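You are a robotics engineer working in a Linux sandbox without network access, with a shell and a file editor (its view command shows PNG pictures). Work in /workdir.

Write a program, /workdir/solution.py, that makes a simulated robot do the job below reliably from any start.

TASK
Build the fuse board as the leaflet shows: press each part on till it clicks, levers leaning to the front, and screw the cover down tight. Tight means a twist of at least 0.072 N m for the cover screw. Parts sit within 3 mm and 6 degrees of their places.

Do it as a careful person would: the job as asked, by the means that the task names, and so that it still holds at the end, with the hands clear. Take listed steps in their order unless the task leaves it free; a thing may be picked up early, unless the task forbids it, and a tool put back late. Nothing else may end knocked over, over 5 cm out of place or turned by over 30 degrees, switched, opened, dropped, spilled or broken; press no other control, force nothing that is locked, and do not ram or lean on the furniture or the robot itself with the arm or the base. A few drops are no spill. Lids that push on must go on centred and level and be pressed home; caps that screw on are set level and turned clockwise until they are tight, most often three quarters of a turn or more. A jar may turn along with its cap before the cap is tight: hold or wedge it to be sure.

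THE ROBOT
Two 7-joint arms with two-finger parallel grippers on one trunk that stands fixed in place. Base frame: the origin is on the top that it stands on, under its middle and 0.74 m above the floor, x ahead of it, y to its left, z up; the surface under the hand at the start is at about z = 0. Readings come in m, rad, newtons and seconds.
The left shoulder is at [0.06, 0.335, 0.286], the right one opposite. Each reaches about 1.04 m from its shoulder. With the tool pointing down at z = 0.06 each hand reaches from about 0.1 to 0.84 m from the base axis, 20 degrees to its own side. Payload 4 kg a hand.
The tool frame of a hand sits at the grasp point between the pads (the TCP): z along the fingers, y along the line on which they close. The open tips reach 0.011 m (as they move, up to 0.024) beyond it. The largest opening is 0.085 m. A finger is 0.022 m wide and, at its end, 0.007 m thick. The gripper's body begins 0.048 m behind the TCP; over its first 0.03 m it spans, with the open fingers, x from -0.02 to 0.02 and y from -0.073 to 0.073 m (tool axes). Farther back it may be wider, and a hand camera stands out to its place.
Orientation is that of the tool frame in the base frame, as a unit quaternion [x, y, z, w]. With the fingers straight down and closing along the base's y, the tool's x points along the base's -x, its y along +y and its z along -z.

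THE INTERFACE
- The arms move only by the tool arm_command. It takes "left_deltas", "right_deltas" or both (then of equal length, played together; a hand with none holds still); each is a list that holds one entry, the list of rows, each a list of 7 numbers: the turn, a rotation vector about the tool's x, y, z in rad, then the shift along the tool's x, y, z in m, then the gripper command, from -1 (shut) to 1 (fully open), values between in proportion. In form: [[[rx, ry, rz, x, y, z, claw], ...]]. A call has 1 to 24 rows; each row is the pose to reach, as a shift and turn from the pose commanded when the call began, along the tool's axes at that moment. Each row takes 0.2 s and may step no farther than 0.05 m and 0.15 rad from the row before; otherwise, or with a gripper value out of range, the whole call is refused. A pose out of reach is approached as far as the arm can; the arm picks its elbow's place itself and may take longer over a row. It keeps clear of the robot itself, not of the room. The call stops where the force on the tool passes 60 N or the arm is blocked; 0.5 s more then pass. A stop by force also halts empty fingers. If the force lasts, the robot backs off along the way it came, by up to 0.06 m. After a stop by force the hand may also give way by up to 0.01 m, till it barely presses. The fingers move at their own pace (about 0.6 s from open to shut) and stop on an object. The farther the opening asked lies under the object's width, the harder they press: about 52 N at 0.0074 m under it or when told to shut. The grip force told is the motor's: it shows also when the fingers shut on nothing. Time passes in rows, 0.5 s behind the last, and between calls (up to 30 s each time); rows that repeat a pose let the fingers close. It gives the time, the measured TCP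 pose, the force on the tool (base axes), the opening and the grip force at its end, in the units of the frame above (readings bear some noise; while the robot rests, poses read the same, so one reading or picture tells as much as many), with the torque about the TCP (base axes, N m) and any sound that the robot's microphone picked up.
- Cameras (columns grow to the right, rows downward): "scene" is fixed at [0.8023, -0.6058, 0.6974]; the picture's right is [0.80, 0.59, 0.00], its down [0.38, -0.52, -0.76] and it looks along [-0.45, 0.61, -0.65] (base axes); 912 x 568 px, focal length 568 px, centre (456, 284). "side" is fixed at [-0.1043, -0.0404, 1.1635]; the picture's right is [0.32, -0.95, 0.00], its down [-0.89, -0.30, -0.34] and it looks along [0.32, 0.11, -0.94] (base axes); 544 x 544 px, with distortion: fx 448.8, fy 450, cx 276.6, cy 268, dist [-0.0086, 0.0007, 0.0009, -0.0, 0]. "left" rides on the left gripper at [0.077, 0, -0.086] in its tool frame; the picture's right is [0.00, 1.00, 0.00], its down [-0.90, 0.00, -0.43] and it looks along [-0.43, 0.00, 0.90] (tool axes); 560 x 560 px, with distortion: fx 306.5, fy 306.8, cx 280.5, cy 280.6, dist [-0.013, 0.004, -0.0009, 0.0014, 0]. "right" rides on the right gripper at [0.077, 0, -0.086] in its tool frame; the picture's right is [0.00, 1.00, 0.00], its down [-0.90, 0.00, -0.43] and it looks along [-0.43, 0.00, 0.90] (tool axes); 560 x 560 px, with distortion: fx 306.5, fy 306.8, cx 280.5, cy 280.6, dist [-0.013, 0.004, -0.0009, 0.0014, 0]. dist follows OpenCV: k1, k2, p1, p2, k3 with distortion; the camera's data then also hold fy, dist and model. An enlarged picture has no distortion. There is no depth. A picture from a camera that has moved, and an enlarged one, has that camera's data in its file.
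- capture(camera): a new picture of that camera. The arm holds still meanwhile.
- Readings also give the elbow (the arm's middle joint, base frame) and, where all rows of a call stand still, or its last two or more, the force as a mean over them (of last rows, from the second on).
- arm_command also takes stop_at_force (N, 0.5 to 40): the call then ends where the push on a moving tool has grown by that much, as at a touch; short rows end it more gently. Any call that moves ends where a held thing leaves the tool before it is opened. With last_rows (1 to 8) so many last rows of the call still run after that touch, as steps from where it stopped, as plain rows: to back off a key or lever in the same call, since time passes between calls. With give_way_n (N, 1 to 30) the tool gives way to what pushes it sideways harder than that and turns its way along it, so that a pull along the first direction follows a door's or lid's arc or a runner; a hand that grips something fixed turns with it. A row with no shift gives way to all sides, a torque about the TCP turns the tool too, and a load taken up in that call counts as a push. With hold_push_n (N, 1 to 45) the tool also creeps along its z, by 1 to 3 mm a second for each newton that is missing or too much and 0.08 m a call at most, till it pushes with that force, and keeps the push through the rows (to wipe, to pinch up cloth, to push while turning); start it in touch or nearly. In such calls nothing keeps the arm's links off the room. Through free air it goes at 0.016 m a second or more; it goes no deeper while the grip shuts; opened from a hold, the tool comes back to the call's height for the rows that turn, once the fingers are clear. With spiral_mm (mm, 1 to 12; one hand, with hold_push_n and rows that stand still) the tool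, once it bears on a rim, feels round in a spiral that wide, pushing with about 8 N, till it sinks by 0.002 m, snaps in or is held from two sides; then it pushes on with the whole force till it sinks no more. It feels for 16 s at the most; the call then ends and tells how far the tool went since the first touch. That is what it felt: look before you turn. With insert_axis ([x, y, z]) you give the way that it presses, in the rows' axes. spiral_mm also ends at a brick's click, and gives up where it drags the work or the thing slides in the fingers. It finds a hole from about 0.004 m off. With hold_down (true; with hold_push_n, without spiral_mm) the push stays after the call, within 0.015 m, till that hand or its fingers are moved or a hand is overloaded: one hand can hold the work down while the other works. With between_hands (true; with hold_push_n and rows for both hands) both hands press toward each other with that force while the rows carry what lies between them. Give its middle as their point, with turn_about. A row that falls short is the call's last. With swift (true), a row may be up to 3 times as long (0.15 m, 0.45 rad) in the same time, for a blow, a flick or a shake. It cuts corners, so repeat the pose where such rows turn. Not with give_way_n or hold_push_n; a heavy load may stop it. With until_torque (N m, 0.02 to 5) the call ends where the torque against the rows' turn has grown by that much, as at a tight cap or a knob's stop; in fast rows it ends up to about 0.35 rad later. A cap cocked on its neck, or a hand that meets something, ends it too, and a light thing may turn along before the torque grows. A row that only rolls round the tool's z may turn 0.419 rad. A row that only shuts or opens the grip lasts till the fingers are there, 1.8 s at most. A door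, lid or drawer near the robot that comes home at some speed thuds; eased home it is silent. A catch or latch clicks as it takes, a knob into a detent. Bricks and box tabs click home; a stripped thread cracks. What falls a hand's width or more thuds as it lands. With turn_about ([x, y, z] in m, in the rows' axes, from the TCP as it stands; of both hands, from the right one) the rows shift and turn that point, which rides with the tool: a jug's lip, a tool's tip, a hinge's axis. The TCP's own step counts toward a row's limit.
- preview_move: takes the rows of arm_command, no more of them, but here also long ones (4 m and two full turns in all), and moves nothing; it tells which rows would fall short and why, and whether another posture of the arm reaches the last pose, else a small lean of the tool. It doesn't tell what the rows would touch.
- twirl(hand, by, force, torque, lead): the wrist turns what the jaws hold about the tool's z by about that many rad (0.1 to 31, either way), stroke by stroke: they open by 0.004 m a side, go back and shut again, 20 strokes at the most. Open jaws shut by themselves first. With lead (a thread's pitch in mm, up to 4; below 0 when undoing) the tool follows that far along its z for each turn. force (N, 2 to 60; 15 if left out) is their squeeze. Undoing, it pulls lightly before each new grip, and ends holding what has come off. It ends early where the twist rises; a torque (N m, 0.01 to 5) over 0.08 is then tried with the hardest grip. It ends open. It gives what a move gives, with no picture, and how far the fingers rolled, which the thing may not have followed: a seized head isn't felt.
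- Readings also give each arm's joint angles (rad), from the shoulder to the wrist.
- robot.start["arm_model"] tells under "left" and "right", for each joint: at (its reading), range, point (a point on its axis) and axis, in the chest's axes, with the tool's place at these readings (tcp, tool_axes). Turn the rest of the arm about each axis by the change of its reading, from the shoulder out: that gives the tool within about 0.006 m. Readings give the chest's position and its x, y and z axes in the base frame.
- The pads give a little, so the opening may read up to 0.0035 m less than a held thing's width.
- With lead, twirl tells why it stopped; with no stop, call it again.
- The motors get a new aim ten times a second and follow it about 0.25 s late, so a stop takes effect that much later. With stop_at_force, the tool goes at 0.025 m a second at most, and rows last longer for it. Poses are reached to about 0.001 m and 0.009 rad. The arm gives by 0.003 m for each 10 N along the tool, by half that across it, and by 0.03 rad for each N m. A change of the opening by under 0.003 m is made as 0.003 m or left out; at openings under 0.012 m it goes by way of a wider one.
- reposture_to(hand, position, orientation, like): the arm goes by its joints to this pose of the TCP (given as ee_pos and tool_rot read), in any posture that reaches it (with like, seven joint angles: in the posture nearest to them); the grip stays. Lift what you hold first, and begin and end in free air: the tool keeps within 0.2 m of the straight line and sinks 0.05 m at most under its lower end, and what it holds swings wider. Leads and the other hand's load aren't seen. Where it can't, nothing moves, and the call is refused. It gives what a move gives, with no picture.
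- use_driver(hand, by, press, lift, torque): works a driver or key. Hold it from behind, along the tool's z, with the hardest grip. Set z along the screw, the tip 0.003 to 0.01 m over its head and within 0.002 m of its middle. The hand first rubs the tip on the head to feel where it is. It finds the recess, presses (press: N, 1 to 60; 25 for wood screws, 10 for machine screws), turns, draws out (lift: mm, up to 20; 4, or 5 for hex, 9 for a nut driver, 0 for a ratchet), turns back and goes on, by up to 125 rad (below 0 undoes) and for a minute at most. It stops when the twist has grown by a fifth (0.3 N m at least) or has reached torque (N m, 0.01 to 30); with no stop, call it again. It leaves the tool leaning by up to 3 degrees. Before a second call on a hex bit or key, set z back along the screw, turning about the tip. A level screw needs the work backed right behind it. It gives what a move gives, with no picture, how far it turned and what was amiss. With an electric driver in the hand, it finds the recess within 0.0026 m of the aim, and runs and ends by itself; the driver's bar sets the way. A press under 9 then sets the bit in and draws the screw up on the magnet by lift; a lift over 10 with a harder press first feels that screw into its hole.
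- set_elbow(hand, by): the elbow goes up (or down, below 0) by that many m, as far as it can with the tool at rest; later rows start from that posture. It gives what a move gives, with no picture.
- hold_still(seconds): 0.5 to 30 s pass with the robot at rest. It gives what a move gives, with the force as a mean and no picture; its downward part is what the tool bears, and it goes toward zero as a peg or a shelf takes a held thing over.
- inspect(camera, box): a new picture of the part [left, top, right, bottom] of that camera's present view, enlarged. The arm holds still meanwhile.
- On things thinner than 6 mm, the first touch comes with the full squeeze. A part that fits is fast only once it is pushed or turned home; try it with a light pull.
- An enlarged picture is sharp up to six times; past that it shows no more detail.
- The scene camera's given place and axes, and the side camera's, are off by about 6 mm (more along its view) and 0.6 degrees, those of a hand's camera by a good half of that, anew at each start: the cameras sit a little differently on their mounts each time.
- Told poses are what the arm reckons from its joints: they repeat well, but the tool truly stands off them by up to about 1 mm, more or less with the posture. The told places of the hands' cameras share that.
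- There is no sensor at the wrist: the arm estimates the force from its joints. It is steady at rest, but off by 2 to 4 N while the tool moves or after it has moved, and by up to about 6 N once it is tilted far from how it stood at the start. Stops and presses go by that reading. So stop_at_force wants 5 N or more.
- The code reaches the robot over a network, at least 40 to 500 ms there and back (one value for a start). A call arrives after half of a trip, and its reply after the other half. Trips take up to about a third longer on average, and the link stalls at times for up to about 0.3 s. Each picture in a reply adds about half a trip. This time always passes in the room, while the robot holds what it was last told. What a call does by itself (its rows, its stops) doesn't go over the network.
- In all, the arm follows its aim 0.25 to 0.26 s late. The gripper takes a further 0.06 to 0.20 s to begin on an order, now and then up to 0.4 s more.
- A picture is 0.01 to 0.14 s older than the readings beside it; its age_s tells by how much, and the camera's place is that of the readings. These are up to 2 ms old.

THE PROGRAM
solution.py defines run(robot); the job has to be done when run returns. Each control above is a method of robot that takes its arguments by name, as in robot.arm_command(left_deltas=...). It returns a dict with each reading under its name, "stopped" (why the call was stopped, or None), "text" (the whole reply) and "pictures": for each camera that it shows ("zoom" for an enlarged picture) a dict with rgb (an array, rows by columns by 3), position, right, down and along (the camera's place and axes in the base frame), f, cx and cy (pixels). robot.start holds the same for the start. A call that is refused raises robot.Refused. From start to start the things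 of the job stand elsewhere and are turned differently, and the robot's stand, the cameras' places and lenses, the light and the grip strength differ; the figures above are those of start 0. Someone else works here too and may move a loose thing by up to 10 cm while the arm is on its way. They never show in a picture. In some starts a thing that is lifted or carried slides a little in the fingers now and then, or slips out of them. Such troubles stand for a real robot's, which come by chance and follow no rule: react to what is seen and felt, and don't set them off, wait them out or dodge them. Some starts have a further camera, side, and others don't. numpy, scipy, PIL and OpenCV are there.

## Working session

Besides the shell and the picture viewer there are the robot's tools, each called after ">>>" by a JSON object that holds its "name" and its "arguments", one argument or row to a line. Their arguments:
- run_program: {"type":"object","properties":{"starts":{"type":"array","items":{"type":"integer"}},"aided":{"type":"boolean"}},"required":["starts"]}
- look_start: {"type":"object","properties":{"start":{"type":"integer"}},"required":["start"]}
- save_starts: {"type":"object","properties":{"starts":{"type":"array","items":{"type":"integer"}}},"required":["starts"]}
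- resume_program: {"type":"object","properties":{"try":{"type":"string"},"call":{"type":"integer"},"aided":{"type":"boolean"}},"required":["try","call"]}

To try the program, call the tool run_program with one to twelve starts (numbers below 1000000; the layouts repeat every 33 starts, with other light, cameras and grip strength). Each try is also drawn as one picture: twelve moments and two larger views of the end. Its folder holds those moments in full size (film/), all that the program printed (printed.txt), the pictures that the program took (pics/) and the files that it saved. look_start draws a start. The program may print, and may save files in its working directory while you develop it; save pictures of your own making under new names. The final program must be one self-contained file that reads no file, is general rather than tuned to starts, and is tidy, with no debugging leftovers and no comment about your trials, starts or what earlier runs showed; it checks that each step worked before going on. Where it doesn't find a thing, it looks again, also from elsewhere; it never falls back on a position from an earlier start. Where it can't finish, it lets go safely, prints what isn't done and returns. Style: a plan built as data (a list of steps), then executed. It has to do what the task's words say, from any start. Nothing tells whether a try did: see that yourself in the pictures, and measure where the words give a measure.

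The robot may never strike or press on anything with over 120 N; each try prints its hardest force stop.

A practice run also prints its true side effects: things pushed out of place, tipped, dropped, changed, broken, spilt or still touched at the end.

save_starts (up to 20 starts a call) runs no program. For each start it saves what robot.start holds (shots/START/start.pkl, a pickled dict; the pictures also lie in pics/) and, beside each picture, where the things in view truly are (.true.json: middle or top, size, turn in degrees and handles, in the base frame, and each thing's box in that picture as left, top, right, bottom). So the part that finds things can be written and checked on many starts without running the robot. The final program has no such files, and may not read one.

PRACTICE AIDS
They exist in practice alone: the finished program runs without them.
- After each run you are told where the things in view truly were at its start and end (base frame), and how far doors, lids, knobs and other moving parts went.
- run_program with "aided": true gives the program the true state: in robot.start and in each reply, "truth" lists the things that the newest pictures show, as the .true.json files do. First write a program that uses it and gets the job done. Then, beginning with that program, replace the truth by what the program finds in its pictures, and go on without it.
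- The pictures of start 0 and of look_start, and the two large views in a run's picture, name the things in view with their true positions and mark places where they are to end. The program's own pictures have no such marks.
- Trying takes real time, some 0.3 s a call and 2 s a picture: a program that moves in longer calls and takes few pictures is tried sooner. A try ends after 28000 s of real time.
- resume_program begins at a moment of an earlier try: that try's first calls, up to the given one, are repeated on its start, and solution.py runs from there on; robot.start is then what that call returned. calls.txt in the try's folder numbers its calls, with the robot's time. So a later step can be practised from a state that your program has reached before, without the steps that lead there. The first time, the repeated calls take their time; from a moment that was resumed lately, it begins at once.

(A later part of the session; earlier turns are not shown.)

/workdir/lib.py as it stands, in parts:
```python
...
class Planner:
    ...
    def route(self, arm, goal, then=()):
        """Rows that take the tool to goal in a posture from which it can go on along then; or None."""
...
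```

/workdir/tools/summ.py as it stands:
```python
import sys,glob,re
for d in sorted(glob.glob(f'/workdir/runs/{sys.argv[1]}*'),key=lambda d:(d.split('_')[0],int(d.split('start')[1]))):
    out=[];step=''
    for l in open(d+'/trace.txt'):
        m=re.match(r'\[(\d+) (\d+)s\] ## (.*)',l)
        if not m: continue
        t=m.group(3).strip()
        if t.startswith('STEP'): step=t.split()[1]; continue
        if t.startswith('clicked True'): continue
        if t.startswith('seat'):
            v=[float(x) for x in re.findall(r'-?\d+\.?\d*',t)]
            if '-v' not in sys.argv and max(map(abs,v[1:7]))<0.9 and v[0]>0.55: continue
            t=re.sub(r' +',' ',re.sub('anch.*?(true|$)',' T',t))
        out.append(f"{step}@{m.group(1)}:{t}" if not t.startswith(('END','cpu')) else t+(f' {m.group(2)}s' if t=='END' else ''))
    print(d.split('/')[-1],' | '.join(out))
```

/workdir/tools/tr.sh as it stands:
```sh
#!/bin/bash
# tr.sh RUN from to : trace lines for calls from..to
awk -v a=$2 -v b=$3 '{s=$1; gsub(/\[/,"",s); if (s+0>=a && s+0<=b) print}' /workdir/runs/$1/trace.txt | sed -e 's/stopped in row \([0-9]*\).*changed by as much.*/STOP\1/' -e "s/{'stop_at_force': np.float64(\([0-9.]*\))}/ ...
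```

>>> {"name": "run_program", "arguments": {
  "starts": [11,12,15,17,18,19,20,21,23],
  "aided": true
}}

```text
start 11: the program ran to its end; ended at 2035 s after 1243 calls; force stops 0; side effects: none; picture: runs/047_start11/film.png
truly, at the start (base frame, m): fuse board cover middle [0.385, 0.494, 0.025], turned -79.0 degrees; blank module middle [0.379, -0.094, 0.036], turned -90.0 degrees; green breaker middle [0.217, 0.018, 0.041], turned -92.0 degrees; yellow breaker middle [0.135, -0.24, 0.041], turned -82.0 degrees; grey breaker middle [0.339, -0.195, 0.041], turned -68.0 degrees; blue breaker middle [0.366, -0.005, 0.041], turned -99.0 degrees; purple breaker middle [0.164, -0.067, 0.041], turned -62.0 degrees; earth leakage trip middle [0.091, 0.119, 0.018], turned 65.0 degrees; surge module middle [0.394, -0.271, 0.037], turned -110.0 degrees; main isolator middle [0.559, -0.226, 0.018], turned -44.0 degrees; busbar middle [0.138, 0.503, 0.01], turned -115.0 degrees; green terminal bar middle [0.54, -0.142, 0.008], turned 3.0 degrees; blue terminal bar middle [0.5, -0.064, 0.008], turned 24.0 degrees; cover screw middle [0.225, 0.442, 0.016], turned -90.0 degrees; cover screw middle [0.225, 0.398, 0.016], turned -90.0 degrees; green screwdriver middle [0.478, 0.15, 0.015], turned -97.0 degrees
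truly, at the end (base frame, m): fuse board cover middle [0.316, 0.184, 0.065], turned -90.0 degrees; blank module middle [0.306, 0.275, 0.045], turned -90.0 degrees; green breaker middle [0.305, 0.257, 0.05], turned -90.0 degrees; yellow breaker middle [0.306, 0.239, 0.05], turned -90.0 degrees; grey breaker middle [0.305, 0.221, 0.05], turned -90.0 degrees; blue breaker middle [0.306, 0.203, 0.05], turned -90.0 degrees; purple breaker middle [0.306, 0.185, 0.05], turned -90.0 degrees; earth leakage trip middle [0.305, 0.158, 0.05], turned -90.0 degrees; surge module middle [0.305, 0.131, 0.046], turned -90.0 degrees; main isolator middle [0.305, 0.104, 0.05], turned -90.0 degrees; busbar middle [0.263, 0.212, 0.061], turned -90.0 degrees; green terminal bar middle [0.381, 0.243, 0.043], turned 90.0 degrees; blue terminal bar middle [0.381, 0.127, 0.043], turned -90.0 degrees; cover screw middle [0.315, 0.308, 0.069], turned 148.0 degrees; cover screw middle [0.315, 0.062, 0.069], turned -169.0 degrees

start 12: the program ran to its end; ended at 2273 s after 1113 calls; force stops 0; side effects: none; picture: runs/047_start12/film.png
truly, at the start (base frame, m): fuse board cover middle [0.387, 0.553, 0.025], turned -86.0 degrees; blank module middle [0.349, -0.09, 0.036], turned -85.0 degrees; green breaker middle [0.206, 0.023, 0.041], turned -94.0 degrees; yellow breaker middle [0.325, -0.224, 0.041], turned -93.0 degrees; grey breaker middle [0.159, -0.21, 0.041], turned -69.0 degrees; blue breaker middle [0.278, -0.044, 0.041], turned -79.0 degrees; purple breaker middle [0.298, -0.165, 0.041], turned -86.0 degrees; earth leakage trip middle [0.075, 0.118, 0.018], turned -155.0 degrees; surge module middle [0.47, -0.171, 0.037], turned -54.0 degrees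; main isolator middle [0.113, -0.081, 0.018], turned -86.0 degrees; busbar middle [0.148, 0.578, 0.01], turned 1.0 degrees; green terminal bar middle [0.449, -0.277, 0.008], turned -168.0 degrees; blue terminal bar middle [0.497, -0.042, 0.008], turned 125.0 degrees; cover screw middle [0.226, 0.442, 0.016], turned -90.0 degrees; cover screw middle [0.226, 0.398, 0.016], turned -90.0 degrees; green screwdriver middle [0.468, 0.157, 0.015], turned -93.0 degrees
truly, at the end (base frame, m): fuse board cover middle [0.316, 0.185, 0.065], turned -90.0 degrees; blank module middle [0.306, 0.275, 0.045], turned -90.0 degrees; green breaker middle [0.305, 0.257, 0.05], turned -90.0 degrees; yellow breaker middle [0.305, 0.239, 0.05], turned -90.0 degrees; grey breaker middle [0.306, 0.221, 0.05], turned -90.0 degrees; blue breaker middle [0.306, 0.203, 0.05], turned -90.0 degrees; purple breaker middle [0.305, 0.185, 0.05], turned -90.0 degrees; earth leakage trip middle [0.305, 0.158, 0.05], turned -90.0 degrees; surge module middle [0.305, 0.131, 0.046], turned -90.0 degrees; main isolator middle [0.305, 0.104, 0.05], turned -90.0 degrees; busbar middle [0.263, 0.212, 0.061], turned -90.0 degrees; green terminal bar middle [0.381, 0.243, 0.043], turned 90.0 degrees; blue terminal bar middle [0.381, 0.127, 0.043], turned -90.0 degrees; cover screw middle [0.315, 0.062, 0.069], turned 114.0 degrees; cover screw middle [0.316, 0.308, 0.069], turned -123.0 degrees

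start 15: the program ran to its end; ended at 1883 s after 1136 calls; force stops 0; side effects: none; picture: runs/047_start15/film.png
truly, at the start (base frame, m): fuse board cover middle [0.396, 0.535, 0.025], turned -91.0 degrees; blank module middle [0.361, -0.108, 0.036], turned -111.0 degrees; green breaker middle [0.352, -0.031, 0.041], turned -100.0 degrees; yellow breaker middle [0.256, -0.247, 0.041], turned -97.0 degrees; grey breaker middle [0.231, -0.07, 0.041], turned -100.0 degrees; blue breaker middle [0.144, 0.02, 0.041], turned -53.0 degrees; purple breaker middle [0.241, -0.171, 0.041], turned -111.0 degrees; earth leakage trip middle [0.048, -0.155, 0.018], turned -80.0 degrees; surge module middle [0.356, -0.227, 0.037], turned -90.0 degrees; main isolator middle [0.594, -0.196, 0.018], turned 174.0 degrees; busbar middle [0.214, 0.589, 0.01], turned -4.0 degrees; green terminal bar middle [0.472, -0.302, 0.008], turned -8.0 degrees; blue terminal bar middle [0.487, -0.095, 0.008], turned 122.0 degrees; cover screw middle [0.225, 0.442, 0.016], turned -90.0 degrees; cover screw middle [0.225, 0.398, 0.016], turned -90.0 degrees; green screwdriver middle [0.477, 0.215, 0.015], turned -92.0 degrees
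truly, at the end (base frame, m): fuse board cover middle [0.316, 0.184, 0.065], turned -90.0 degrees; blank module middle [0.306, 0.275, 0.045], turned -90.0 degrees; green breaker middle [0.305, 0.257, 0.05], turned -90.0 degrees; yellow breaker middle [0.306, 0.239, 0.05], turned -90.0 degrees; grey breaker middle [0.306, 0.221, 0.05], turned -90.0 degrees; blue breaker middle [0.305, 0.203, 0.05], turned -90.0 degrees; purple breaker middle [0.306, 0.185, 0.05], turned -90.0 degrees; earth leakage trip middle [0.305, 0.158, 0.05], turned -90.0 degrees; surge module middle [0.306, 0.131, 0.046], turned -90.0 degrees; main isolator middle [0.305, 0.104, 0.05], turned -90.0 degrees; busbar middle [0.263, 0.212, 0.061], turned -90.0 degrees; green terminal bar middle [0.381, 0.243, 0.043], turned 90.0 degrees; blue terminal bar middle [0.381, 0.127, 0.043], turned -90.0 degrees; cover screw middle [0.315, 0.062, 0.069], turned 111.0 degrees

start 17: the program ran to its end; ended at 2582 s after 1325 calls; force stops 0; side effects: none; picture: runs/047_start17/film.png
truly, at the start (base frame, m): fuse board cover middle [0.327, 0.481, 0.025], turned -90.0 degrees; blank module middle [0.246, -0.158, 0.036], turned -80.0 degrees; green breaker middle [0.302, -0.056, 0.041], turned -121.0 degrees; yellow breaker middle [0.185, -0.284, 0.041], turned -114.0 degrees; grey breaker middle [0.217, -0.223, 0.041], turned -104.0 degrees; blue breaker middle [0.106, 0.0, 0.041], turned -61.0 degrees; purple breaker middle [0.137, -0.079, 0.041], turned -92.0 degrees; earth leakage trip middle [0.034, -0.103, 0.018], turned 147.0 degrees; surge module middle [0.377, -0.285, 0.037], turned -86.0 degrees; main isolator middle [0.233, -0.39, 0.018], turned -32.0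 degrees; busbar middle [-0.051, 0.405, 0.01], turned -7.0 degrees; green terminal bar middle [0.426, -0.189, 0.008], turned 172.0 degrees; blue terminal bar middle [0.563, -0.229, 0.008], turned 157.0 degrees; leaflet middle [0.588, 0.078, 0.133], turned -97.0 degrees; green screwdriver middle [0.417, 0.109, 0.015], turned -93.0 degrees
truly, at the end (base frame, m): fuse board cover middle [0.266, 0.135, 0.065], turned -90.0 degrees; blank module middle [0.256, 0.225, 0.045], turned -90.0 degrees; green breaker middle [0.256, 0.207, 0.05], turned -90.0 degrees; yellow breaker middle [0.256, 0.189, 0.05], turned -90.0 degrees; grey breaker middle [0.256, 0.171, 0.05], turned -90.0 degrees; blue breaker middle [0.255, 0.153, 0.05], turned -90.0 degrees; purple breaker middle [0.256, 0.135, 0.05], turned -90.0 degrees; earth leakage trip middle [0.255, 0.108, 0.05], turned -90.0 degrees; surge module middle [0.256, 0.081, 0.046], turned -90.0 degrees; main isolator middle [0.255, 0.054, 0.05], turned -90.0 degrees; busbar middle [0.213, 0.162, 0.061], turned -90.0 degrees; green terminal bar middle [0.331, 0.193, 0.043], turned 90.0 degrees; blue terminal bar middle [0.331, 0.077, 0.043], turned -90.0 degrees; cover screw middle [0.265, 0.012, 0.069], turned -69.0 degrees

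start 18: the program ran to its end; ended at 1276 s after 738 calls; force stops 0; side effects: none; picture: runs/047_start18/film.png
truly, at the start (base frame, m): fuse board cover middle [0.381, 0.553, 0.025], turned -82.0 degrees; blank module middle [0.356, -0.132, 0.036], turned -64.0 degrees; green breaker middle [0.223, -0.077, 0.041], turned -74.0 degrees; yellow breaker middle [0.144, -0.212, 0.041], turned -64.0 degrees; grey breaker middle [0.251, -0.197, 0.041], turned -106.0 degrees; blue breaker middle [0.235, 0.014, 0.041], turned -119.0 degrees; purple breaker middle [0.139, -0.138, 0.041], turned -78.0 degrees; earth leakage trip middle [0.186, -0.357, 0.018], turned -126.0 degrees; surge module middle [0.386, -0.21, 0.037], turned -99.0 degrees; main isolator middle [0.131, 0.098, 0.018], turned -30.0 degrees; busbar middle [0.158, 0.453, 0.01], turned -117.0 degrees; green terminal bar middle [0.362, -0.315, 0.008], turned -4.0 degrees; blue terminal bar middle [0.385, -0.029, 0.008], turned -150.0 degrees; leaflet middle [0.631, 0.23, 0.133], turned -94.0 degrees; green screwdriver middle [0.461, 0.241, 0.015], turned -97.0 degrees
truly, at the end (base frame, m): fuse board cover middle [0.315, 0.186, 0.065], turned -90.0 degrees; blank module middle [0.305, 0.275, 0.045], turned -90.0 degrees; green breaker middle [0.306, 0.257, 0.05], turned -90.0 degrees; yellow breaker middle [0.305, 0.239, 0.05], turned -90.0 degrees; grey breaker middle [0.305, 0.221, 0.05], turned -90.0 degrees; blue breaker middle [0.306, 0.203, 0.05], turned -90.0 degrees; purple breaker middle [0.306, 0.185, 0.05], turned -90.0 degrees; earth leakage trip middle [0.305, 0.159, 0.05], turned -90.0 degrees; surge module middle [0.305, 0.131, 0.046], turned -90.0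 degrees; main isolator middle [0.305, 0.104, 0.05], turned -90.0 degrees; busbar middle [0.263, 0.212, 0.061], turned -90.0 degrees; green terminal bar middle [0.381, 0.243, 0.043], turned 91.0 degrees; blue terminal bar middle [0.381, 0.127, 0.043], turned 90.0 degrees
STUCK the cover can't be found

start 19: the program ran to its end; ended at 2093 s after 1117 calls; force stops 0; side effects: none; picture: runs/047_start19/film.png
truly, at the start (base frame, m): fuse board cover middle [0.377, 0.527, 0.025], turned -83.0 degrees; blank module middle [0.361, -0.079, 0.036], turned -115.0 degrees; green breaker middle [0.257, -0.068, 0.041], turned -95.0 degrees; yellow breaker middle [0.247, -0.232, 0.041], turned -112.0 degrees; grey breaker middle [0.252, -0.172, 0.041], turned -96.0 degrees; blue breaker middle [0.346, -0.001, 0.041], turned -115.0 degrees; purple breaker middle [0.244, -0.126, 0.041], turned -88.0 degrees; earth leakage trip middle [0.479, -0.063, 0.018], turned 120.0 degrees; surge module middle [0.385, -0.239, 0.037], turned -96.0 degrees; main isolator middle [0.114, 0.027, 0.018], turned -111.0 degrees; busbar middle [0.041, 0.463, 0.01], turned 90.0 degrees; green terminal bar middle [0.201, -0.333, 0.008], turned 104.0 degrees; blue terminal bar middle [0.155, -0.128, 0.008], turned 109.0 degrees; cover screw middle [0.225, 0.442, 0.016], turned -90.0 degrees; cover screw middle [0.225, 0.398, 0.016], turned -90.0 degrees; green screwdriver middle [0.475, 0.207, 0.015], turned -95.0 degrees
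truly, at the end (base frame, m): fuse board cover middle [0.316, 0.184, 0.065], turned -90.0 degrees; blank module middle [0.306, 0.275, 0.045], turned -90.0 degrees; green breaker middle [0.305, 0.257, 0.05], turned -90.0 degrees; yellow breaker middle [0.305, 0.239, 0.05], turned -90.0 degrees; grey breaker middle [0.306, 0.221, 0.05], turned -90.0 degrees; blue breaker middle [0.305, 0.203, 0.05], turned -90.0 degrees; purple breaker middle [0.306, 0.185, 0.05], turned -90.0 degrees; earth leakage trip middle [0.305, 0.158, 0.05], turned -90.0 degrees; surge module middle [0.306, 0.131, 0.046], turned -90.0 degrees; main isolator middle [0.305, 0.104, 0.05], turned -90.0 degrees; busbar middle [0.263, 0.212, 0.061], turned -90.0 degrees; green terminal bar middle [0.381, 0.243, 0.043], turned -90.0 degrees; blue terminal bar middle [0.381, 0.127, 0.043], turned 90.0 degrees; cover screw middle [0.315, 0.062, 0.069], turned 102.0 degrees

start 20: the program ran to its end; ended at 1940 s after 1072 calls; force stops 0; side effects: none; picture: runs/047_start20/film.png
truly, at the start (base frame, m): fuse board cover middle [0.413, 0.437, 0.025], turned -91.0 degrees; blank module middle [0.349, -0.15, 0.036], turned -100.0 degrees; green breaker middle [0.324, -0.083, 0.041], turned -94.0 degrees; yellow breaker middle [0.254, -0.388, 0.041], turned -98.0 degrees; grey breaker middle [0.189, -0.174, 0.041], turned -108.0 degrees; blue breaker middle [0.19, -0.117, 0.041], turned -92.0 degrees; purple breaker middle [0.145, -0.229, 0.041], turned -83.0 degrees; earth leakage trip middle [0.35, -0.248, 0.041], turned -97.0 degrees; surge module middle [0.357, -0.333, 0.037], turned -93.0 degrees; main isolator middle [0.145, 0.008, 0.018], turned 37.0 degrees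; busbar middle [0.056, 0.2, 0.01], turned -16.0 degrees; green terminal bar middle [0.517, -0.322, 0.008], turned -9.0 degrees; blue terminal bar middle [0.59, -0.173, 0.008], turned -169.0 degrees; leaflet middle [0.643, 0.161, 0.133], turned -88.0 degrees; green screwdriver middle [0.502, 0.07, 0.015], turned -87.0 degrees
truly, at the end (base frame, m): fuse board cover middle [0.316, 0.086, 0.065], turned -90.0 degrees; blank module middle [0.305, 0.175, 0.045], turned -90.0 degrees; green breaker middle [0.306, 0.157, 0.05], turned -90.0 degrees; yellow breaker middle [0.306, 0.139, 0.05], turned -90.0 degrees; grey breaker middle [0.306, 0.121, 0.05], turned -90.0 degrees; blue breaker middle [0.306, 0.103, 0.05], turned -90.0 degrees; purple breaker middle [0.305, 0.085, 0.05], turned -90.0 degrees; earth leakage trip middle [0.305, 0.058, 0.05], turned -90.0 degrees; surge module middle [0.305, 0.031, 0.046], turned -90.0 degrees; main isolator middle [0.306, 0.004, 0.05], turned -90.0 degrees; busbar middle [0.263, 0.112, 0.061], turned -90.0 degrees; green terminal bar middle [0.381, 0.143, 0.043], turned 90.0 degrees; blue terminal bar middle [0.381, 0.027, 0.043], turned -90.0 degrees; cover screw middle [0.316, -0.038, 0.069], turned 25.0 degrees

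start 21: the program ran to its end; ended at 1813 s after 1114 calls; force stops 0; side effects: none; picture: runs/047_start21/film.png
truly, at the start (base frame, m): fuse board cover middle [0.318, 0.464, 0.025], turned -88.0 degrees; blank module middle [0.373, -0.081, 0.036], turned -68.0 degrees; green breaker middle [0.078, -0.073, 0.041], turned -84.0 degrees; yellow breaker middle [0.081, -0.152, 0.041], turned -66.0 degrees; grey breaker middle [0.188, -0.122, 0.041], turned -75.0 degrees; blue breaker middle [0.228, -0.062, 0.041], turned -113.0 degrees; purple breaker middle [0.207, -0.221, 0.041], turned -72.0 degrees; earth leakage trip middle [0.317, -0.21, 0.018], turned 37.0 degrees; surge module middle [0.322, -0.283, 0.037], turned -86.0 degrees; main isolator middle [0.223, -0.339, 0.018], turned 66.0 degrees; busbar middle [0.101, 0.457, 0.01], turned 33.0 degrees; green terminal bar middle [0.48, -0.193, 0.008], turned -138.0 degrees; blue terminal bar middle [0.434, -0.301, 0.008], turned 87.0 degrees; cover screw middle [0.175, 0.392, 0.016], turned -90.0 degrees; cover screw middle [0.175, 0.348, 0.016], turned -90.0 degrees; leaflet middle [0.582, 0.154, 0.133], turned -89.0 degrees
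truly, at the end (base frame, m): fuse board cover middle [0.266, 0.134, 0.065], turned -90.0 degrees; blank module middle [0.255, 0.225, 0.045], turned -90.0 degrees; green breaker middle [0.256, 0.207, 0.05], turned -90.0 degrees; yellow breaker middle [0.255, 0.189, 0.05], turned -90.0 degrees; grey breaker middle [0.255, 0.171, 0.05], turned -90.0 degrees; blue breaker middle [0.256, 0.153, 0.05], turned -90.0 degrees; purple breaker middle [0.255, 0.135, 0.05], turned -90.0 degrees; earth leakage trip middle [0.255, 0.108, 0.05], turned -90.0 degrees; surge module middle [0.255, 0.08, 0.046], turned -90.0 degrees; main isolator middle [0.255, 0.054, 0.05], turned -90.0 degrees; green terminal bar middle [0.331, 0.193, 0.043], turned -90.0 degrees; blue terminal bar middle [0.331, 0.077, 0.043], turned -90.0 degrees; cover screw middle [0.265, 0.012, 0.069], turned -67.0 degrees

start 23: the program ran to its end; ended at 2014 s after 1141 calls; force stops 0; side effects: none; picture: runs/047_start23/film.png
truly, at the start (base frame, m): fuse board cover middle [0.38, 0.487, 0.025], turned -91.0 degrees; blank module middle [0.425, -0.078, 0.036], turned -98.0 degrees; green breaker middle [0.213, -0.073, 0.041], turned -67.0 degrees; yellow breaker middle [0.355, -0.167, 0.041], turned -87.0 degrees; grey breaker middle [0.199, -0.221, 0.041], turned -98.0 degrees; blue breaker middle [0.135, 0.047, 0.041], turned -97.0 degrees; purple breaker middle [0.242, -0.17, 0.041], turned -98.0 degrees; earth leakage trip middle [0.435, -0.335, 0.018], turned 144.0 degrees; surge module middle [0.44, -0.25, 0.037], turned -115.0 degrees; main isolator middle [0.13, 0.218, 0.018], turned 167.0 degrees; busbar middle [0.084, 0.481, 0.01], turned -156.0 degrees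; green terminal bar middle [0.319, -0.025, 0.008], turned -57.0 degrees; blue terminal bar middle [0.107, -0.04, 0.008], turned -155.0 degrees; cover screw middle [0.225, 0.442, 0.016], turned -90.0 degrees; cover screw middle [0.225, 0.398, 0.016], turned -90.0 degrees; green screwdriver middle [0.489, 0.114, 0.015], turned -87.0 degrees
truly, at the end (base frame, m): fuse board cover middle [0.316, 0.184, 0.065], turned -90.0 degrees; blank module middle [0.305, 0.275, 0.045], turned -90.0 degrees; green breaker middle [0.306, 0.257, 0.05], turned -90.0 degrees; yellow breaker middle [0.306, 0.239, 0.05], turned -90.0 degrees; grey breaker middle [0.305, 0.221, 0.05], turned -90.0 degrees; blue breaker middle [0.305, 0.203, 0.05], turned -90.0 degrees; purple breaker middle [0.306, 0.185, 0.05], turned -90.0 degrees; earth leakage trip middle [0.305, 0.159, 0.05], turned -90.0 degrees; surge module middle [0.306, 0.131, 0.046], turned -90.0 degrees; main isolator middle [0.305, 0.104, 0.05], turned -90.0 degrees; busbar middle [0.263, 0.212, 0.061], turned -90.0 degrees; green terminal bar middle [0.381, 0.243, 0.043], turned 90.0 degrees; blue terminal bar middle [0.381, 0.127, 0.043], turned -90.0 degrees; cover screw middle [0.315, 0.062, 0.069], turned 98.0 degrees; cover screw middle [0.315, 0.308, 0.069], turned -128.0 degrees
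```

```bash
cd /workdir; python tools/summ.py 047; grep -l "hardest press\|leant on" runs/047_*/trace.txt; grep -c "route.*NONE" runs/047_*/trace.txt
```

```text
047_start11 13@805:seat 0.87 [ 1.2 0.2 -0.4] [-0. -0.4 -0.3] T [1.2 0.3 0. ] | 16@1046:wound 75 max 0.40 | 17@1216:wound 75 max 0.44 | END 2034s | cpu 222 wall 2371 mem 369
047_start12 13@691:seat 0.87 [ 0.4 1.1 -1.2] [ 0.5 -0.2 0.3] T [-0.2 -0.2 0. ] | 16@923:wound 75 max 0.54 | 17@1086:wound 74 max 0.35 | END 2272s | cpu 201 wall 2575 mem 370
047_start15 3@168:the isolator is not as it was | 13@675:seat 0.86 [ 1.1 0.6 -0.6] [-0.1 -0.1 -0.2] T [ 1.3 -0. 0. ] | 16@928:wound 77 max 0.39 | 17@1108:wound 74 max 0.40 | END 1883s | cpu 220 wall 2290 mem 368
047_start17 5@288:the earth leakage trip is not as it was | 5@382:the earth leakage trip doesn't get into a good grip | 8@517:the left arm was stopped: stopped in row 4 (left hand): the held thing left the tool; the commanded pose is now the measured one | 13@850:seat 0.77 [-0.7 1. -0.5] [ 0.4 -0.1 -0.2] T [-0.7 0.6 0. ] | 16@956:the screwdriver has slid off the left screw | 16@1121:wound 69 max 0.32 | 17@1298:wound 75 max 0.54 | END 2582s | cpu 277 wall 3018 mem 385
047_start18 4@218:the surge module has slid in the fingers | 13@649:seat 0.87 [ 3.7 0.6 -0.7] [ 0. -0.4 -0.1] T [1. 0.6 0. ] | 13@649:the cover doesn't sit in its place | 13@659:the cover wasn't lifted: stopped in row 5 (right hand): the held thing left the tool; the commanded pose is now the measured one | 13@737:STUCK the cover can't be found | cpu 190 wall 1494 mem 369
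047_start19 3@182:the isolator is not as it was | 16@926:wound 75 max 0.53 | 17@1089:wound 75 max 0.51 | END 2093s | cpu 216 wall 2401 mem 371
047_start20 3@178:the isolator is not as it was | 16@869:wound 74 max 0.41 | 17@1044:wound 76 max 0.58 | END 1940s | cpu 203 wall 2267 mem 370
047_start21 1@62:the green bar is not as it was | 5@287:the earth leakage trip wasn't lifted: stopped in row 5 (right hand): the held thing left the tool; the commanded pose is now the measured one | 13@681:seat 0.87 [ 0.6 0.6 -0.9] [ 0.1 -0.1 0.3] T [1.1 0.4 0. ] | 16@917:wound 76 max 0.55 | 17@1086:wound 75 max 0.58 | END 1813s | cpu 232 wall 2178 mem 369
047_start23 1@57:the green bar is no longer held as it was | 13@682:seat 0.91 [ 0.7 0.5 -1.3] [ 0.1 -0.4 0. ] T [0.6 0.6 0. ] | 16@919:wound 75 max 0.73 | 17@1090:wound 75 max 0.55 | END 2014s | cpu 207 wall 2376 mem 394
runs/047_start11/trace.txt:5
runs/047_start12/trace.txt:6
runs/047_start15/trace.txt:18
runs/047_start17/trace.txt:14
runs/047_start18/trace.txt:11
runs/047_start19/trace.txt:16
runs/047_start20/trace.txt:3
runs/047_start21/trace.txt:27
runs/047_start23/trace.txt:5
```

```bash
cd /workdir && cat src/k_fitter.py src/z_plan.py
```

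```text
# ---------------------------------------------------------------- the steps of the job

HARDEST_PUSH = 52                   # newtons
TWIST = 0.3                         # N m to which the screws are done up: well over the noise of the reading
DRIVER_PUSH = 12                    # newtons
STROKE, STROKES = 270 * DEG, 14     # of the screwdriver
UNWIND = 3 * DEG                    # by which it is turned back to free its tip
RECESS = 3 * MM                     # how deep that goes into a head
COVER_TOP = 77                      # mm over the bench
SEATED = 3 * MM, 2 * DEG            # how far from its place the cover may be seen to sit
HEAD = np.array([0, 0, 20 * MM])    # the top of a screw
SCREW_DEPTH = 13                    # mm by which a screw sinks into its hole before it is turned


class Landing:
    """Guides a thing to its berth under the eyes of both hands, measuring it against a fixed anchor."""

    def __init__(self, hands, thing, berth, anchor, span=0.11):
        self.hands, self.scout, self.thing, self.berth, self.anchor, self.span = hands, hands.scout, thing, berth, anchor, span
        self.arm, self.target = hands.bring(thing, berth)
        foot = thing.shape.skin[thing.shape.skin[:, 2] < 0.051]
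        self.marks = foot[::len(foot) // 40]
        self.helper = hands.pilot.watch(self.arm, self.target, apply(self.target, self.marks))
        self.tool, self.top, self.resting = self.target @ self.arm.grip.pose, self.arm.pose[2, 3], self.arm.force

    @property
    def height(self):
        """Of the thing above its place."""
        return self.arm.pose[2, 3] - self.tool[2, 3]

    def leave(self):
        self.arm.rise(max(self.top - self.arm.pose[2, 3], 0))

    def back_out(self, reason):
        self.leave()
        raise Snag(f"the {self.thing.name} {reason}")

    def views(self, *arms):
        here, there = (apply(T, self.marks.mean(0)) for T in (self.thing.pose, self.target))
        return [self.scout.look(arm, (here + there) / 2, self.span + np.linalg.norm(here - there) / 2) for arm in arms if arm]

    def locate(self):
        """Finds where the held thing is, and so where the tool has to go. Gives the thing's pose."""
        if not self.arm.grips(self.arm.grip):
            self.back_out("is no longer held as it was")
        whole, _ = self.hands.see_load(self.arm)
        own = self.views(self.arm) if self.anchor.small else [whole]
        seen = self.scout.gauge(self.thing, own + self.views(self.helper), self.anchor, self.arm)
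        self.tool = self.target @ inv(seen.pose) @ self.arm.pose
        return seen.pose

    def descend(self):
        """Takes the thing along its way, and holds it exactly at the last point of that."""
        arm, way = self.arm, self.berth.way
        self.locate()
        if not self.hands.planner.docking(arm, self.thing, arm.grip, replace(self.berth, poses=[self.target])):
            self.back_out("has slid in the fingers")
        arm.go(pose(way[0]) @ self.tool)
        arm.trim(pose(way[0]) @ self.tool)
        arm.heard = ""
        for offset in way[1:]:
            if arm.feel(pose(offset) @ self.tool, TOUCH):
                self.back_out(f"met something {self.height / MM:.0f} mm above its place")
        self.align()

    def align(self):
        arm, offset = self.arm, pose(self.berth.way[-1])
        for _ in range(3):
            errors = np.abs(apply(self.locate(), self.marks) - apply(offset @ self.target, self.marks)).max(0)
            if errors.max() > 9 * MM:
                self.back_out("has slid in the fingers")
            if np.all(errors < (0.6 * MM, 0.6 * MM, 2 * MM)):
                break
            arm.play([offset @ self.tool])
            arm.trim(offset @ self.tool)
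        self.resting = arm.force

    def touch(self, force=7):
        """Goes straight down till it touches, or is a little under the place."""
        self.arm.feel(raised(self.arm.pose, -self.height - 5 * MM), force, 1.5 * MM)

    def press(self):
        """Pushes straight down, ever harder, till there is a click. Tells whether there was one."""
        arm = self.arm
        self.touch()
        arm.trim(raised(self.tool, self.height))
        for push in range(15, 2 * HARDEST_PUSH, 7):
            if "snap" in arm.heard or arm.force[2] - self.resting[2] > HARDEST_PUSH:
                break
            arm.bear(min(push, HARDEST_PUSH + 6), self.resting, self.tool[:3, 3])
        arm.ease(self.resting)
        return "snap" in arm.heard

    def release(self):
        self.arm.ease(self.resting)
        self.hands.let_go(self.arm, self.arm.grip.width + SLACK, self.target)
        self.thing.loose, self.thing.seen = False, None

    def check_seat(self):
        self.thing.pose = self.scout.gauge(self.thing, self.views(self.arm, self.helper), self.anchor).pose
        if np.any(np.greater(gap(self.thing.pose, self.target), SEATED)):
            raise Snag(f"the {self.thing.name} doesn't sit in its place")


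class Winder:
    """Turns a screw with the driver that a hand holds to its head."""

    def __init__(self, arm, screw, top):
        self.arm, self.screw, self.top = arm, screw, top
        self.start, self.twists, self.seats = arm.load.pose, [], []

    @property
    def tip(self):
        return self.arm.load.pose[:3, 3]

    @property
    def head(self):
        return apply(self.screw.pose, HEAD)

    def push(self, rows):
        self.arm.step([np.eye(4)] * rows, hold_push_n=DRIVER_PUSH)

    def tight(self):
        """Whether two readings show a twist well over what has been usual."""
        usual = np.median(self.twists)
        if self.arm.torque[2] < usual + TWIST:
            return False
        self.push(2)
        return self.arm.torque[2] > usual + 0.8 * TWIST

    def stroke(self):
        """Presses the tip into the head and turns. Tells how far, and whether the screw is then tight."""
        arm, track = self.arm, []
        self.push(7)
        for angle in np.arange(9) * STROKE / 9:
            track.append((angle, self.tip))
            self.twists.append(arm.torque[2])
            if arm.roll(STROKE / 9, hold_push_n=DRIVER_PUSH) or not arm.grips(arm.grip) or np.linalg.norm(self.tip[:2] - self.start[:2, 3]) > 4.5 * MM:
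                raise Snag(f"the screwdriver has slid off the {self.screw.name}")
            self.screw.pose = raised(self.screw.pose, np.clip(self.tip[2] + RECESS, self.top + 2 * MM, self.head[2]) - self.head[2])
            if tight := self.tight():
                break
        deepest = min(tip[2] for _, tip in self.seats + track)
        self.seats += [(turned, tip) for turned, tip in track if tip[2] < deepest + 1.2 * MM]
        return angle + STROKE / 9, tight

    def recess(self):
        """Where the tip has to be as a stroke begins. Held a little off its axis, it seems to go round a small circle in the recess."""
        terms = np.array([(1, np.exp(-1j * angle)) for angle, _ in self.seats] + [(0, 0.7)])
        place = np.linalg.lstsq(terms, np.array([complex(*tip[:2]) for _, tip in self.seats] + [0]), rcond=None)[0].sum()
        return np.array([place.real, place.imag, self.head[2] - RECESS])

    def swing_back(self, angle):
        """Draws the tip out, turns back, and holds it over the recess again."""
        arm, place = self.arm, self.recess() + 2 * RECESS * self.start[:3, 2]
        arm.step([pose(height * MM * self.start[:3, 2] @ arm.pose[:3, :3]) for height in (6, 12)])
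        if self.tip[2] < place[2] - MM:
            arm.rise(place[2] - self.tip[2])
        for _ in range(2):
            arm.roll(-angle / 2)
        arm.play([pose(place, self.start[:3, :3]) @ arm.grip.pose])
        for _ in range(3):
            if np.linalg.norm((place - self.tip)[:2]) > 0.35 * MM:
                arm.play([pose(place - self.tip) @ arm.pose])

    def wind(self):
        """Turns till the screw is tight. While its head stands high, it has to be so at two strokes."""
        was_tight = False
        for _ in range(STROKES):
            angle, tight = self.stroke()
            self.arm.roll(-UNWIND)
            if tight and (was_tight or self.head[2] < self.top + 6.5 * MM):
                return
            self.swing_back(angle - UNWIND)
            was_tight = tight
        raise Snag(f"the {self.screw.name} doesn't get tight")


class Fitter:
    def __init__(self, robot, things):
        self.things = {thing.name: thing for thing in things}
        self.arms, self.box = [Arm(robot, "left"), Arm(robot, "right")], self.things["box"]
        self.planner = Planner(self.arms, self.box, things, [(shape, np.eye(4)) for shape in mast_shapes()])
        self.pilot = Pilot(self.planner)
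        self.scout = Scout(self.planner, self.pilot)
        self.hands = Hands(self.planner, self.pilot, self.scout)

    def berth(self, place, way, twins=(UPRIGHT,), lean=17 * DEG, frame=None):
        """A berth from a place and a way in, given in mm in the frame of the box or in another one."""
        frame = self.box.pose if frame is None else frame
        return Berth([frame @ pose(np.multiply(place, MM)) @ twin for twin in twins], np.multiply(way, MM) @ self.box.pose[:3, :3].T, lean)

    def survey(self):
        self.scout.survey()

    def press_on(self, name, place, way, twins=(UPRIGHT,)):
        landing = Landing(self.hands, self.things[name], self.berth(place, way, twins), self.box)
        landing.descend()
        if not landing.press():
            landing.locate()
            if not landing.press():
                landing.back_out("didn't click")
        landing.release()

    def put_on_cover(self, name, place, way):
        landing = Landing(self.hands, self.things[name], self.berth(place, way, lean=35 * DEG), self.box, span=0.19)
        landing.descend()
        landing.touch(TOUCH)
        landing.release()
        landing.check_seat()

    def set_screw(self, name, hole, way):
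        screw, hole = self.things[name], self.box.pose @ pose(np.multiply(hole, MM))
        berth = self.berth((0, 0, 4 - SCREW_DEPTH), way, ROUND, 47 * DEG, hole)
        arm, target = self.hands.bring(screw, berth)
        error, support = self.scout.centre(arm, disc_shape(3.4), hole)
        tool = (error if support > 0.6 else UPRIGHT) @ target @ arm.grip.pose
        arm.go(pose(berth.way[-1]) @ tool)
        arm.seek(8, 6)
        if arm.pose[2, 3] > tool[2, 3] + 2.5 * MM or not arm.grips(arm.grip):
            arm.rise(berth.way[0][2])
            raise Snag(f"the {name} doesn't go into its hole")
        self.hands.let_go(arm, arm.grip.width + SLACK, hole @ shift(z=-SCREW_DEPTH * MM))
        if not self.scout.stands(screw, screw.pose, arm):
            raise Snag(f"the {name} isn't seen in its hole")
        screw.loose, screw.seen = False, None

    def over_head(self, screw, driver, way):
        """The most upright berth in which the driver can turn a screw; if possible, in the hand that has it."""
        head, holder = apply(screw.pose, HEAD), self.hands.holder(driver)
        berths = [Berth([pose(head) @ turn(unit(np.cross(Z, arm.chain.shoulder - head)) * lean * DEG) @ spun
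                         for arm in self.arms[:2 if lean else 1] for spun in ROUND], np.multiply(way, MM), 15 * DEG, STROKE + 0.2)
                  for lean in (0, 3, 6, 9)]
        kept = (berth for berth in berths if holder and self.planner.docking(holder, driver, holder.grip, berth))
        for berth in itertools.chain(kept, (berth for berth in berths if self.planner.finishers(driver, berth))):
            return berth
        raise Stuck(f"the {screw.name} is out of the screwdriver's reach")

    def tighten(self, name, way):
        screw, driver = self.things[name], self.things["screwdriver"]
        landing = Landing(self.hands, driver, self.over_head(screw, driver, way), screw, span=0.04)
        landing.descend()
        self.pilot.park(self.planner.other(landing.arm))
        landing.touch(5)
        try:
            Winder(landing.arm, screw, COVER_TOP * MM).wind()
        finally:
            landing.leave()

    def put_back(self, name):
        tool = self.things[name]
        places = tool.home @ np.array([shift(y=aside * MM) for aside in (0, -8, 8, -16, 16)])
        place = places[np.argmax(tool.shape.clearance(places, self.planner.bodies(tool), 0.07))]
        self.hands.set_down(*self.hands.bring(tool, Berth([place], np.array([HOVER * Z]), 66 * DEG)))

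    def withdraw(self):
        for arm in self.arms:
            self.pilot.park(arm)

    def give_up(self):
        """Sets down what the hands hold and takes them away, as far as that can be done."""
        for action in (self.hands.put_aside, self.hands.lay_down, lambda arm: self.hands.sink(arm, raised(arm.pose, -arm.pose[2, 3]))):
            for arm in self.arms:
                with suppress(Snag, Stuck):
                    if arm.load:
                        action(arm)
        for arm in self.arms:
            with suppress(Snag):
                self.pilot.park(arm)


# ---------------------------------------------------------------- the plan

MODULES = {"isolator": "red", "surge module": "orange", "earth leakage trip": "black", "purple breaker": "purple",
           "blue breaker": "blue", "grey breaker": "grey", "yellow breaker": "yellow", "green breaker": "green", "blank": "dark"}
SCREWS = {"left screw": -SCREW_X, "right screw": SCREW_X}
ONTO_RAIL = [(-5, 0, 92), (-5, 0, 30), (-0.2, 0, 25), (0, 0, 11)]
TRIES = 10


def make_things():
    holder = Thing("screw holder", holder_shape((-HOLDER_X, HOLDER_X)), [UPRIGHT], bulk=holder_shape(), loose=False, part=False)
    return [Thing("box", box_shape(), [UPRIGHT], loose=False), holder, screw("left screw", holder, -HOLDER_X), screw("right screw", holder, HOLDER_X),
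            Thing("leaflet", leaflet_shape(), [shift(y=-95 * MM)], bulk=leaflet_bulk(), loose=False, part=False),
            *itertools.starmap(module, MODULES.items()), bar("green bar", "green"), bar("blue bar", "blue"), busbar(), cover(), driver()]


def make_plan():
    """The steps in the leaflet's order: a label, what to do, and with what. Places are in mm in the frame of the box."""
    plan = [("find everything", Fitter.survey, {})]
    plan += [(f"press on the {name}", Fitter.press_on, dict(name=name, place=(x, TRAY_Y, 30.5), way=[(0, 0, 60), (0, 0, 10)], twins=[UPRIGHT, HALF_TURN]))
             for name, x in (("green bar", -TRAY_X), ("blue bar", TRAY_X))]
    plan += [(f"press on the {name}", Fitter.press_on, dict(name=name, place=(SLOTS[colour][0], RAIL_Y, 9), way=ONTO_RAIL))
             for name, colour in MODULES.items()]
    plan += [("press on the busbar", Fitter.press_on, dict(name="busbar", place=(-27, -52, 51.5), way=[(0, 0, 50), (0, 0, 12)])),
             ("put on the cover", Fitter.put_on_cover, dict(name="cover", place=(0, 0, 40), way=[(0, 0, 62), (0, 0, 4)]))]
    plan += [(f"set the {name} in its hole", Fitter.set_screw, dict(name=name, hole=(x, 0, COVER_TOP), way=[(0, 0, 40), (0, 0, 12)]))
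             for name, x in SCREWS.items()]
    plan += [(f"tighten the {name}", Fitter.tighten, dict(name=name, way=[(0, 0, 28), (0, 0, 9)])) for name in SCREWS]
    return plan + [("put the screwdriver back", Fitter.put_back, dict(name="screwdriver")), ("take the hands away", Fitter.withdraw, {})]


def carry_out(fitter, action, arguments):
    """Does one step, taking it up again after each snag."""
    for arm in fitter.arms:
        arm.errand, arm.shunned = None, []
    for attempt in range(TRIES):
        try:
            if attempt:
                fitter.hands.take_stock()
            return action(fitter, **arguments)
        except Snag as snag:
            print(f"  {snag}")
    raise Stuck("it went wrong too often")


def run(robot):
    fitter, plan = Fitter(robot, make_things()), make_plan()
    for index, (label, action, arguments) in enumerate(plan):
        print(label)
        try:
            carry_out(fitter, action, arguments)
        except Exception as reason:
            fitter.give_up()
            print(f"Stopped: {reason}. Not done: {'; '.join(step[0] for step in plan[index:])}.")
            return
    print("The fuse board is built.")
```

```bash
cd /workdir && W=200 tools/tr.sh 047_start18 615 740 | grep -v "look \|^.* mv [0-9]* *\[.*F.*xxxx" | head -90
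```

```text
[615 1064s] r mv 4 [253.9 208.6 145. ] F [-0.6 0.3 0.9] op 16.8 g 0.1
[615 1064s] ## STEP 13 put on the cover
[616 1068s] r mv 11 [446.9 -134.9 351.8] F [-1.1 -0.2 0.2] op 16.8 g 0.0 q [0.3 0.1 -0.2 1.7 0.2 1. 0. ]
[617 1071s] r mv 11 [623.6 -447.9 535.7] F [0.1 0.6 -0.3] op 16.8 g 0.1 q [-0.1 0.3 0.1 1. -0.1 1.3 0. ]
[618 1073s] l mv 8 [370.6 552.6 118.7] F [-0.2 -0.4 0.3] op 74.4 g 0.0 q [-1.1 0.5 -0.6 2. 0.4 0.8 1.6]
[618 1073s] approach 0.2s ('left', 56, 0.0, 0)
[619 1073s] find 0.2s cover:0.68@[381.3 553. 25. ]
[620 1074s] l mv 1 [371.8 550.7 118.6] F [-0.3 -0.1 0.6] op 74.4 g 0.1
[621 1078s] l mv 15 saf9 [370.8 551.9 59.1] F [0.8 -0.2 2.7] op 74.4 g 0.0
[622 1080s] l mv 2 [371.2 551.9 59.2] F [1.2 -1. 1.1] op 55.6 g 65.5
[623 1081s] l mv 5 [370.7 551.2 119.7] F [-0.7 1.2 -3.4] op 55.6 g 65.2
[624 1081s] in hand 0.4s cover support 0.70 [-0.5 -0.3 -0.4] [0. 0.3 -0. ]
[625 1086s] l mv 15 [307.3 185.5 159.8] F [0.5 -0.6 -1.7] op 55.6 g 66.1 q [-0.2 0.3 -0.9 2.2 0.3 0.8 0.7]
[626 1086s] in hand 0.5s cover support 0.71 [-0.6 -0.4 -7.6] [0.4 0.4 -0. ]
[627 1090s] r mv 10 [391.6 -155.9 362.8] F [-0.8 1. -0.2] op 85.2 g 0.0 q [0.2 -0.2 -0.6 2. 0.5 0.9 -0.9]
[628 1093s] r mv 11 [161.2 139.4 191.6] F [1.3 0.5 -1.3] op 85.2 g 0.0 q [1.3 0.8 -0.9 1.7 1.2 1.5 -1.9]
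[628 1093s] helper ('right', array([-0.1, 0.7, -0.7]))
[629 1093s] in hand 0.5s cover support 0.71 [-0.5 -0.4 -7.6] [0.4 0.2 -0. ]
[630 1093s] gauge 0.71 [-0.8 0.8 52.9] [-0.5 0.1 0.2] anch [0.1 -0.3 0.6] [-2.2 0.4 0.4] true [0. 1.6 53. ]
[631 1096s] l mv 1 [305.8 185.2 168. ] F [-1. -0.5 -1.7] op 55.6 g 65.9
[632 1097s] l mv 1 [306. 184.5 169.2] F [-0.7 -0.6 -2.3] op 55.6 g 65.2
[633 1100s] l mv 15 saf9 [305.9 184.9 110.9] F [-0.4 1.7 -4.7] op 55.6 g 65.7
[634 1100s] in hand 0.6s cover support 0.72 [-0.5 -0.3 -7.7] [0.5 0.1 -0. ]
[635 1100s] gauge 0.87 [2.2 -0.5 5.6] [-0.3 -0.4 -0.6] anch None [-0.2 -0. 1.2] true [1. 0.6 5. ]
[636 1103s] l mv 1 [306.1 186.1 109.9] F [-1.4 1. -3.6] op 55.6 g 65.6
[637 1104s] l mv 1 [306.2 186.2 108.8] F [-1.6 -0.8 -4.2] op 55.6 g 65.8
[638 1104s] in hand 0.6s cover support 0.72 [-0.5 -0.3 -7.7] [0.5 0. -0. ]
[639 1104s] gauge 0.86 [0.3 0.4 2.6] [0.1 -0.1 -0.1] anch None [-0.3 0.1 0.8] true [-1. 0.6 2. ]
[640 1106s] l mv 1 [306. 186.6 110.4] F [-1. -2.2 -3.5] op 55.6 g 65.6
[641 1106s] in hand 0.5s cover support 0.73 [-0.5 -0.3 -7.7] [0.5 -0. -0. ]
[642 1106s] gauge 0.87 [-1.4 0.1 2.9] [0.2 -0.2 0.1] anch None [-1.7 0.2 -0.6] true [-1. 0.6 4. ]
[643 1108s] l mv 1 [305.6 185.4 110.7] F [-1.1 0.2 -3.7] op 55.6 g 66.2
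[644 1109s] l mv 1 [306.2 184.8 112.2] F [-1. 0.3 -2.8] op 55.6 g 65.6
[645 1111s] l mv 7 saf9 [306.6 184.3 106. ] F [-1.4 -0.6 -0.3] op 55.6 g 65.3 STOP7
[646 1112s] l mv 2 [306.6 184.3 106. ] F [-1.8 -0.1 3.2] op 63.1 g 0.1
[647 1114s] l mv 4 [306.5 184.2 166.2] F [-0.9 1.7 -0.6] op 63.1 g 0.1
[649 1114s] ## seat 0.87 [3.7 0.6 -0.7] [0. -0.4 -0.1] anch None [1.1 0.3 0.3] true [1. 0.6 0. ]
[649 1114s] ## the cover doesn't sit in its place
[650 1116s] l mv 2 [306.4 184.2 166. ] F [-0.9 1.8 -0.7] op 63.1 g 0.1
[651 1117s] r mv 2 [161.7 139.1 192. ] F [1.2 0.6 -1.4] op 85.2 g 0.1
[652 1120s] l mv 12 [560.4 395.9 461.1] F [-0.5 1.7 1.1] op 63.1 g 0.0 q [-0.7 0.2 -0.6 1.3 0.1 1.2 0.2]
[653 1122s] l mv 4 [622.2 448.5 536. ] F [-0.3 1.2 0.6] op 63.1 g 0.0
[654 1126s] r mv 10 [304.9 181.5 157.8] F [-0.7 -0.5 -0.6] op 74.4 g 0.1 q [0.6 1.1 -1.3 1.2 1. 1.5 -0.2]
[654 1126s] approach 0.4s ('right', 56, 0.0, 0)
[655 1126s] sight cover 0.65
[656 1126s] r mv 1 [306.4 185. 158.3] F [-0.8 -1.3 -1.2] op 74.4 g 0.1
[657 1130s] r mv 15 saf9 [305.3 184.7 97.8] F [-0.1 -0.9 0.7] op 74.4 g 0.1
[658 1132s] r mv 2 [305.3 184.6 97.8] F [0. -1.2 1.1] op 55.6 g 65.5
[659 1134s] r mv 5 [305.9 185.3 158.6] F [-0.1 1. -0.5] op 0.8 g 2.7 stopped in row 5 (right hand): the held thing left the tool; the commanded pose is now the measured one
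[659 1134s] ## the cover wasn't lifted: stopped in row 5 (right hand): the held thing left the tool; the commanded pose is now the measured one
[660 1135s] l mv 2 [621.9 448.5 535.9] F [-0.5 1.3 0.3] op 63.1 g 0.0
[661 1136s] r mv 2 [305.9 185.3 158.6] F [-0.7 0.7 -0.8] op 0.0 g 49.6
[662 1137s] r mv 2 [305.9 185.3 158.5] F [-0.6 0.7 -0.6] op 85.2 g 0.0
[663 1140s] r mv 11 [590.7 -131.5 283.9] F [0.2 0.7 0.1] op 85.2 g 0.1 q [-0. 0.8 -1.1 1.1 0.9 1.7 -0.4]
[664 1143s] r mv 11 [622. -446.5 535.7] F [0.3 0.3 -1.2] op 85.2 g 0.0 q [-0.8 0.5 -1.3 1. 0.8 1.4 -0.4]
[665 1147s] r reposture_to 0 [622.5 -447.8 535.3] F [0.4 -0.4 -0.1] op 85.2 g 0.0 q [-0.2 0.3 -0. 1. 0. 1.3 -0. ]
[666 1150s] l mv 12 [259.2 217.6 417.4] F [-0.1 -1.1 1.7] op 63.1 g 0.0 q [-0.6 -0.4 -0.6 1.7 -0.3 1.6 0.6]
[667 1150s] find 0.1s cover:NONE
[668 1152s] l mv 6 [336.2 250.8 416.3] F [-0.4 -0.5 1.6] op 63.1 g 0.0
[669 1152s] find 0.1s cover:NONE
[670 1154s] l mv 6 [143.9 282. 416.7] F [-0.1 0.6 0.5] op 63.1 g 0.0
[671 1154s] find 0.1s cover:NONE
[672 1157s] l mv 9 [344.5 81.6 415.7] F [1.1 2.1 0.1] op 63.1 g 0.1 q [-0.2 0.2 -1.1 1.4 0.2 1.5 -0.4]
[673 1157s] find 0.1s cover:NONE
[674 1160s] l mv 10 [200.1 114.7 417.2] F [0.8 -0.3 2.6] op 63.1 g 0.2 q [-0.1 -0.3 -0.7 1.7 -0.3 1.6 1.1]
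[675 1160s] find 0.1s cover:NONE
[676 1164s] l mv 12 [301.2 328.4 418.3] F [-0.3 0.6 2.2] op 63.1 g 0.0 q [-0.7 -0.3 -0.4 1.7 -0.2 1.6 0.4]
[677 1166s] l mv 6 [344.4 417.2 416.1] F [-0.6 0. 2.7] op 63.1 g 0.1
[678 1166s] find 0.1s cover:NONE
[679 1168s] l mv 6 [167.8 394.1 416.8] F [1.2 -0.5 0.9] op 63.1 g 0.0
[680 1168s] find 0.1s cover:NONE
[681 1172s] l mv 12 [534.8 250.9 418.9] F [2.4 2.7 2.6] op 63.1 g 0.1 q [-0.2 0.4 -0.7 1.1 0.3 1.6 -0.4]
[682 1172s] find 0.1s cover:NONE
[683 1174s] l mv 6 [543.8 82. 416.5] F [1.7 1.1 0.4] op 63.1 g 0.1
[684 1174s] find 0.1s cover:NONE
[685 1178s] l mv 11 [624. 447.4 534.8] F [0.4 0.1 -0.7] op 63.1 g 0.0 q [-0.6 0.3 -0.6 1. 0.3 1.3 -0.1]
[686 1181s] r mv 10 [342.1 -143.2 478.8] F [-0.1 1.8 0.2] op 85.2 g 0.1 q [0.1 -0.2 -0.4 1.6 -0.1 1.4 0.5]
[687 1184s] r mv 10 [59.1 163.8 422.3] F [-1.1 1.2 0. ] op 85.2 g 0.0 q [1. 0.5 -1. 1.1 0.4 1.6 0.1]
[688 1185s] r mv 2 [32.5 194.1 417.2] F [0.1 0.7 0.1] op 85.2 g 0.0
[689 1185s] find 0.1s cover:NONE
[690 1189s] r mv 10 [313.9 -110.3 472.7] F [-1.2 -0.2 0. ] op 85.2 g 0.1 q [0.1 -0.2 -0.5 1.6 -0.1 1.4 0.5]
[691 1192s] r mv 10 [594.5 -418.4 530.4] F [0.1 -0.1 -1.2] op 85.2 g 0.0 q [-0.2 0.2 -0.1 1.1 -0. 1.3 0.1]
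[692 1193s] r mv 2 [622.8 -447.2 536.8] F [0.4 0.3 0.7] op 85.2 g 0.0
[693 1196s] l mv 11 [374.6 87.7 483. ] F [0. 1.8 2.2] op 63.1 g 0.1 q [-0.3 -0. -1. 1.4 0. 1.5 0.3]
[694 1198s] l mv 10 [32.6 106.1 418.6] F [-0.3 -0.7 0.5] op 63.1 g 0.0 q [0.2 -0.5 -0.6 1.7 -0.4 1.8 1.2]
[695 1198s] find 0.1s cover:NONE
[696 1201s] l mv 11 [393.7 315.5 489.9] F [-0.8 1.6 0.4] op 63.1 g 0.1 q [-0.2 -0.2 0. 1.6 -0.2 1.4 0.9]
[697 1204s] l mv 8 [622.9 447.1 537. ] F [1.9 0.5 -1.5] op 63.1 g 0.2 q [-0.2 0.2 0. 1. -0. 1.3 0. ]
[698 1207s] r mv 11 [346.6 -180.8 415.8] F [0. 1. 0.5] op 85.2 g 0.1 q [0.1 -0.1 -0.4 1.6 -0. 1.5 0.1]
[699 1207s] find 0.1s cover:NONE
```

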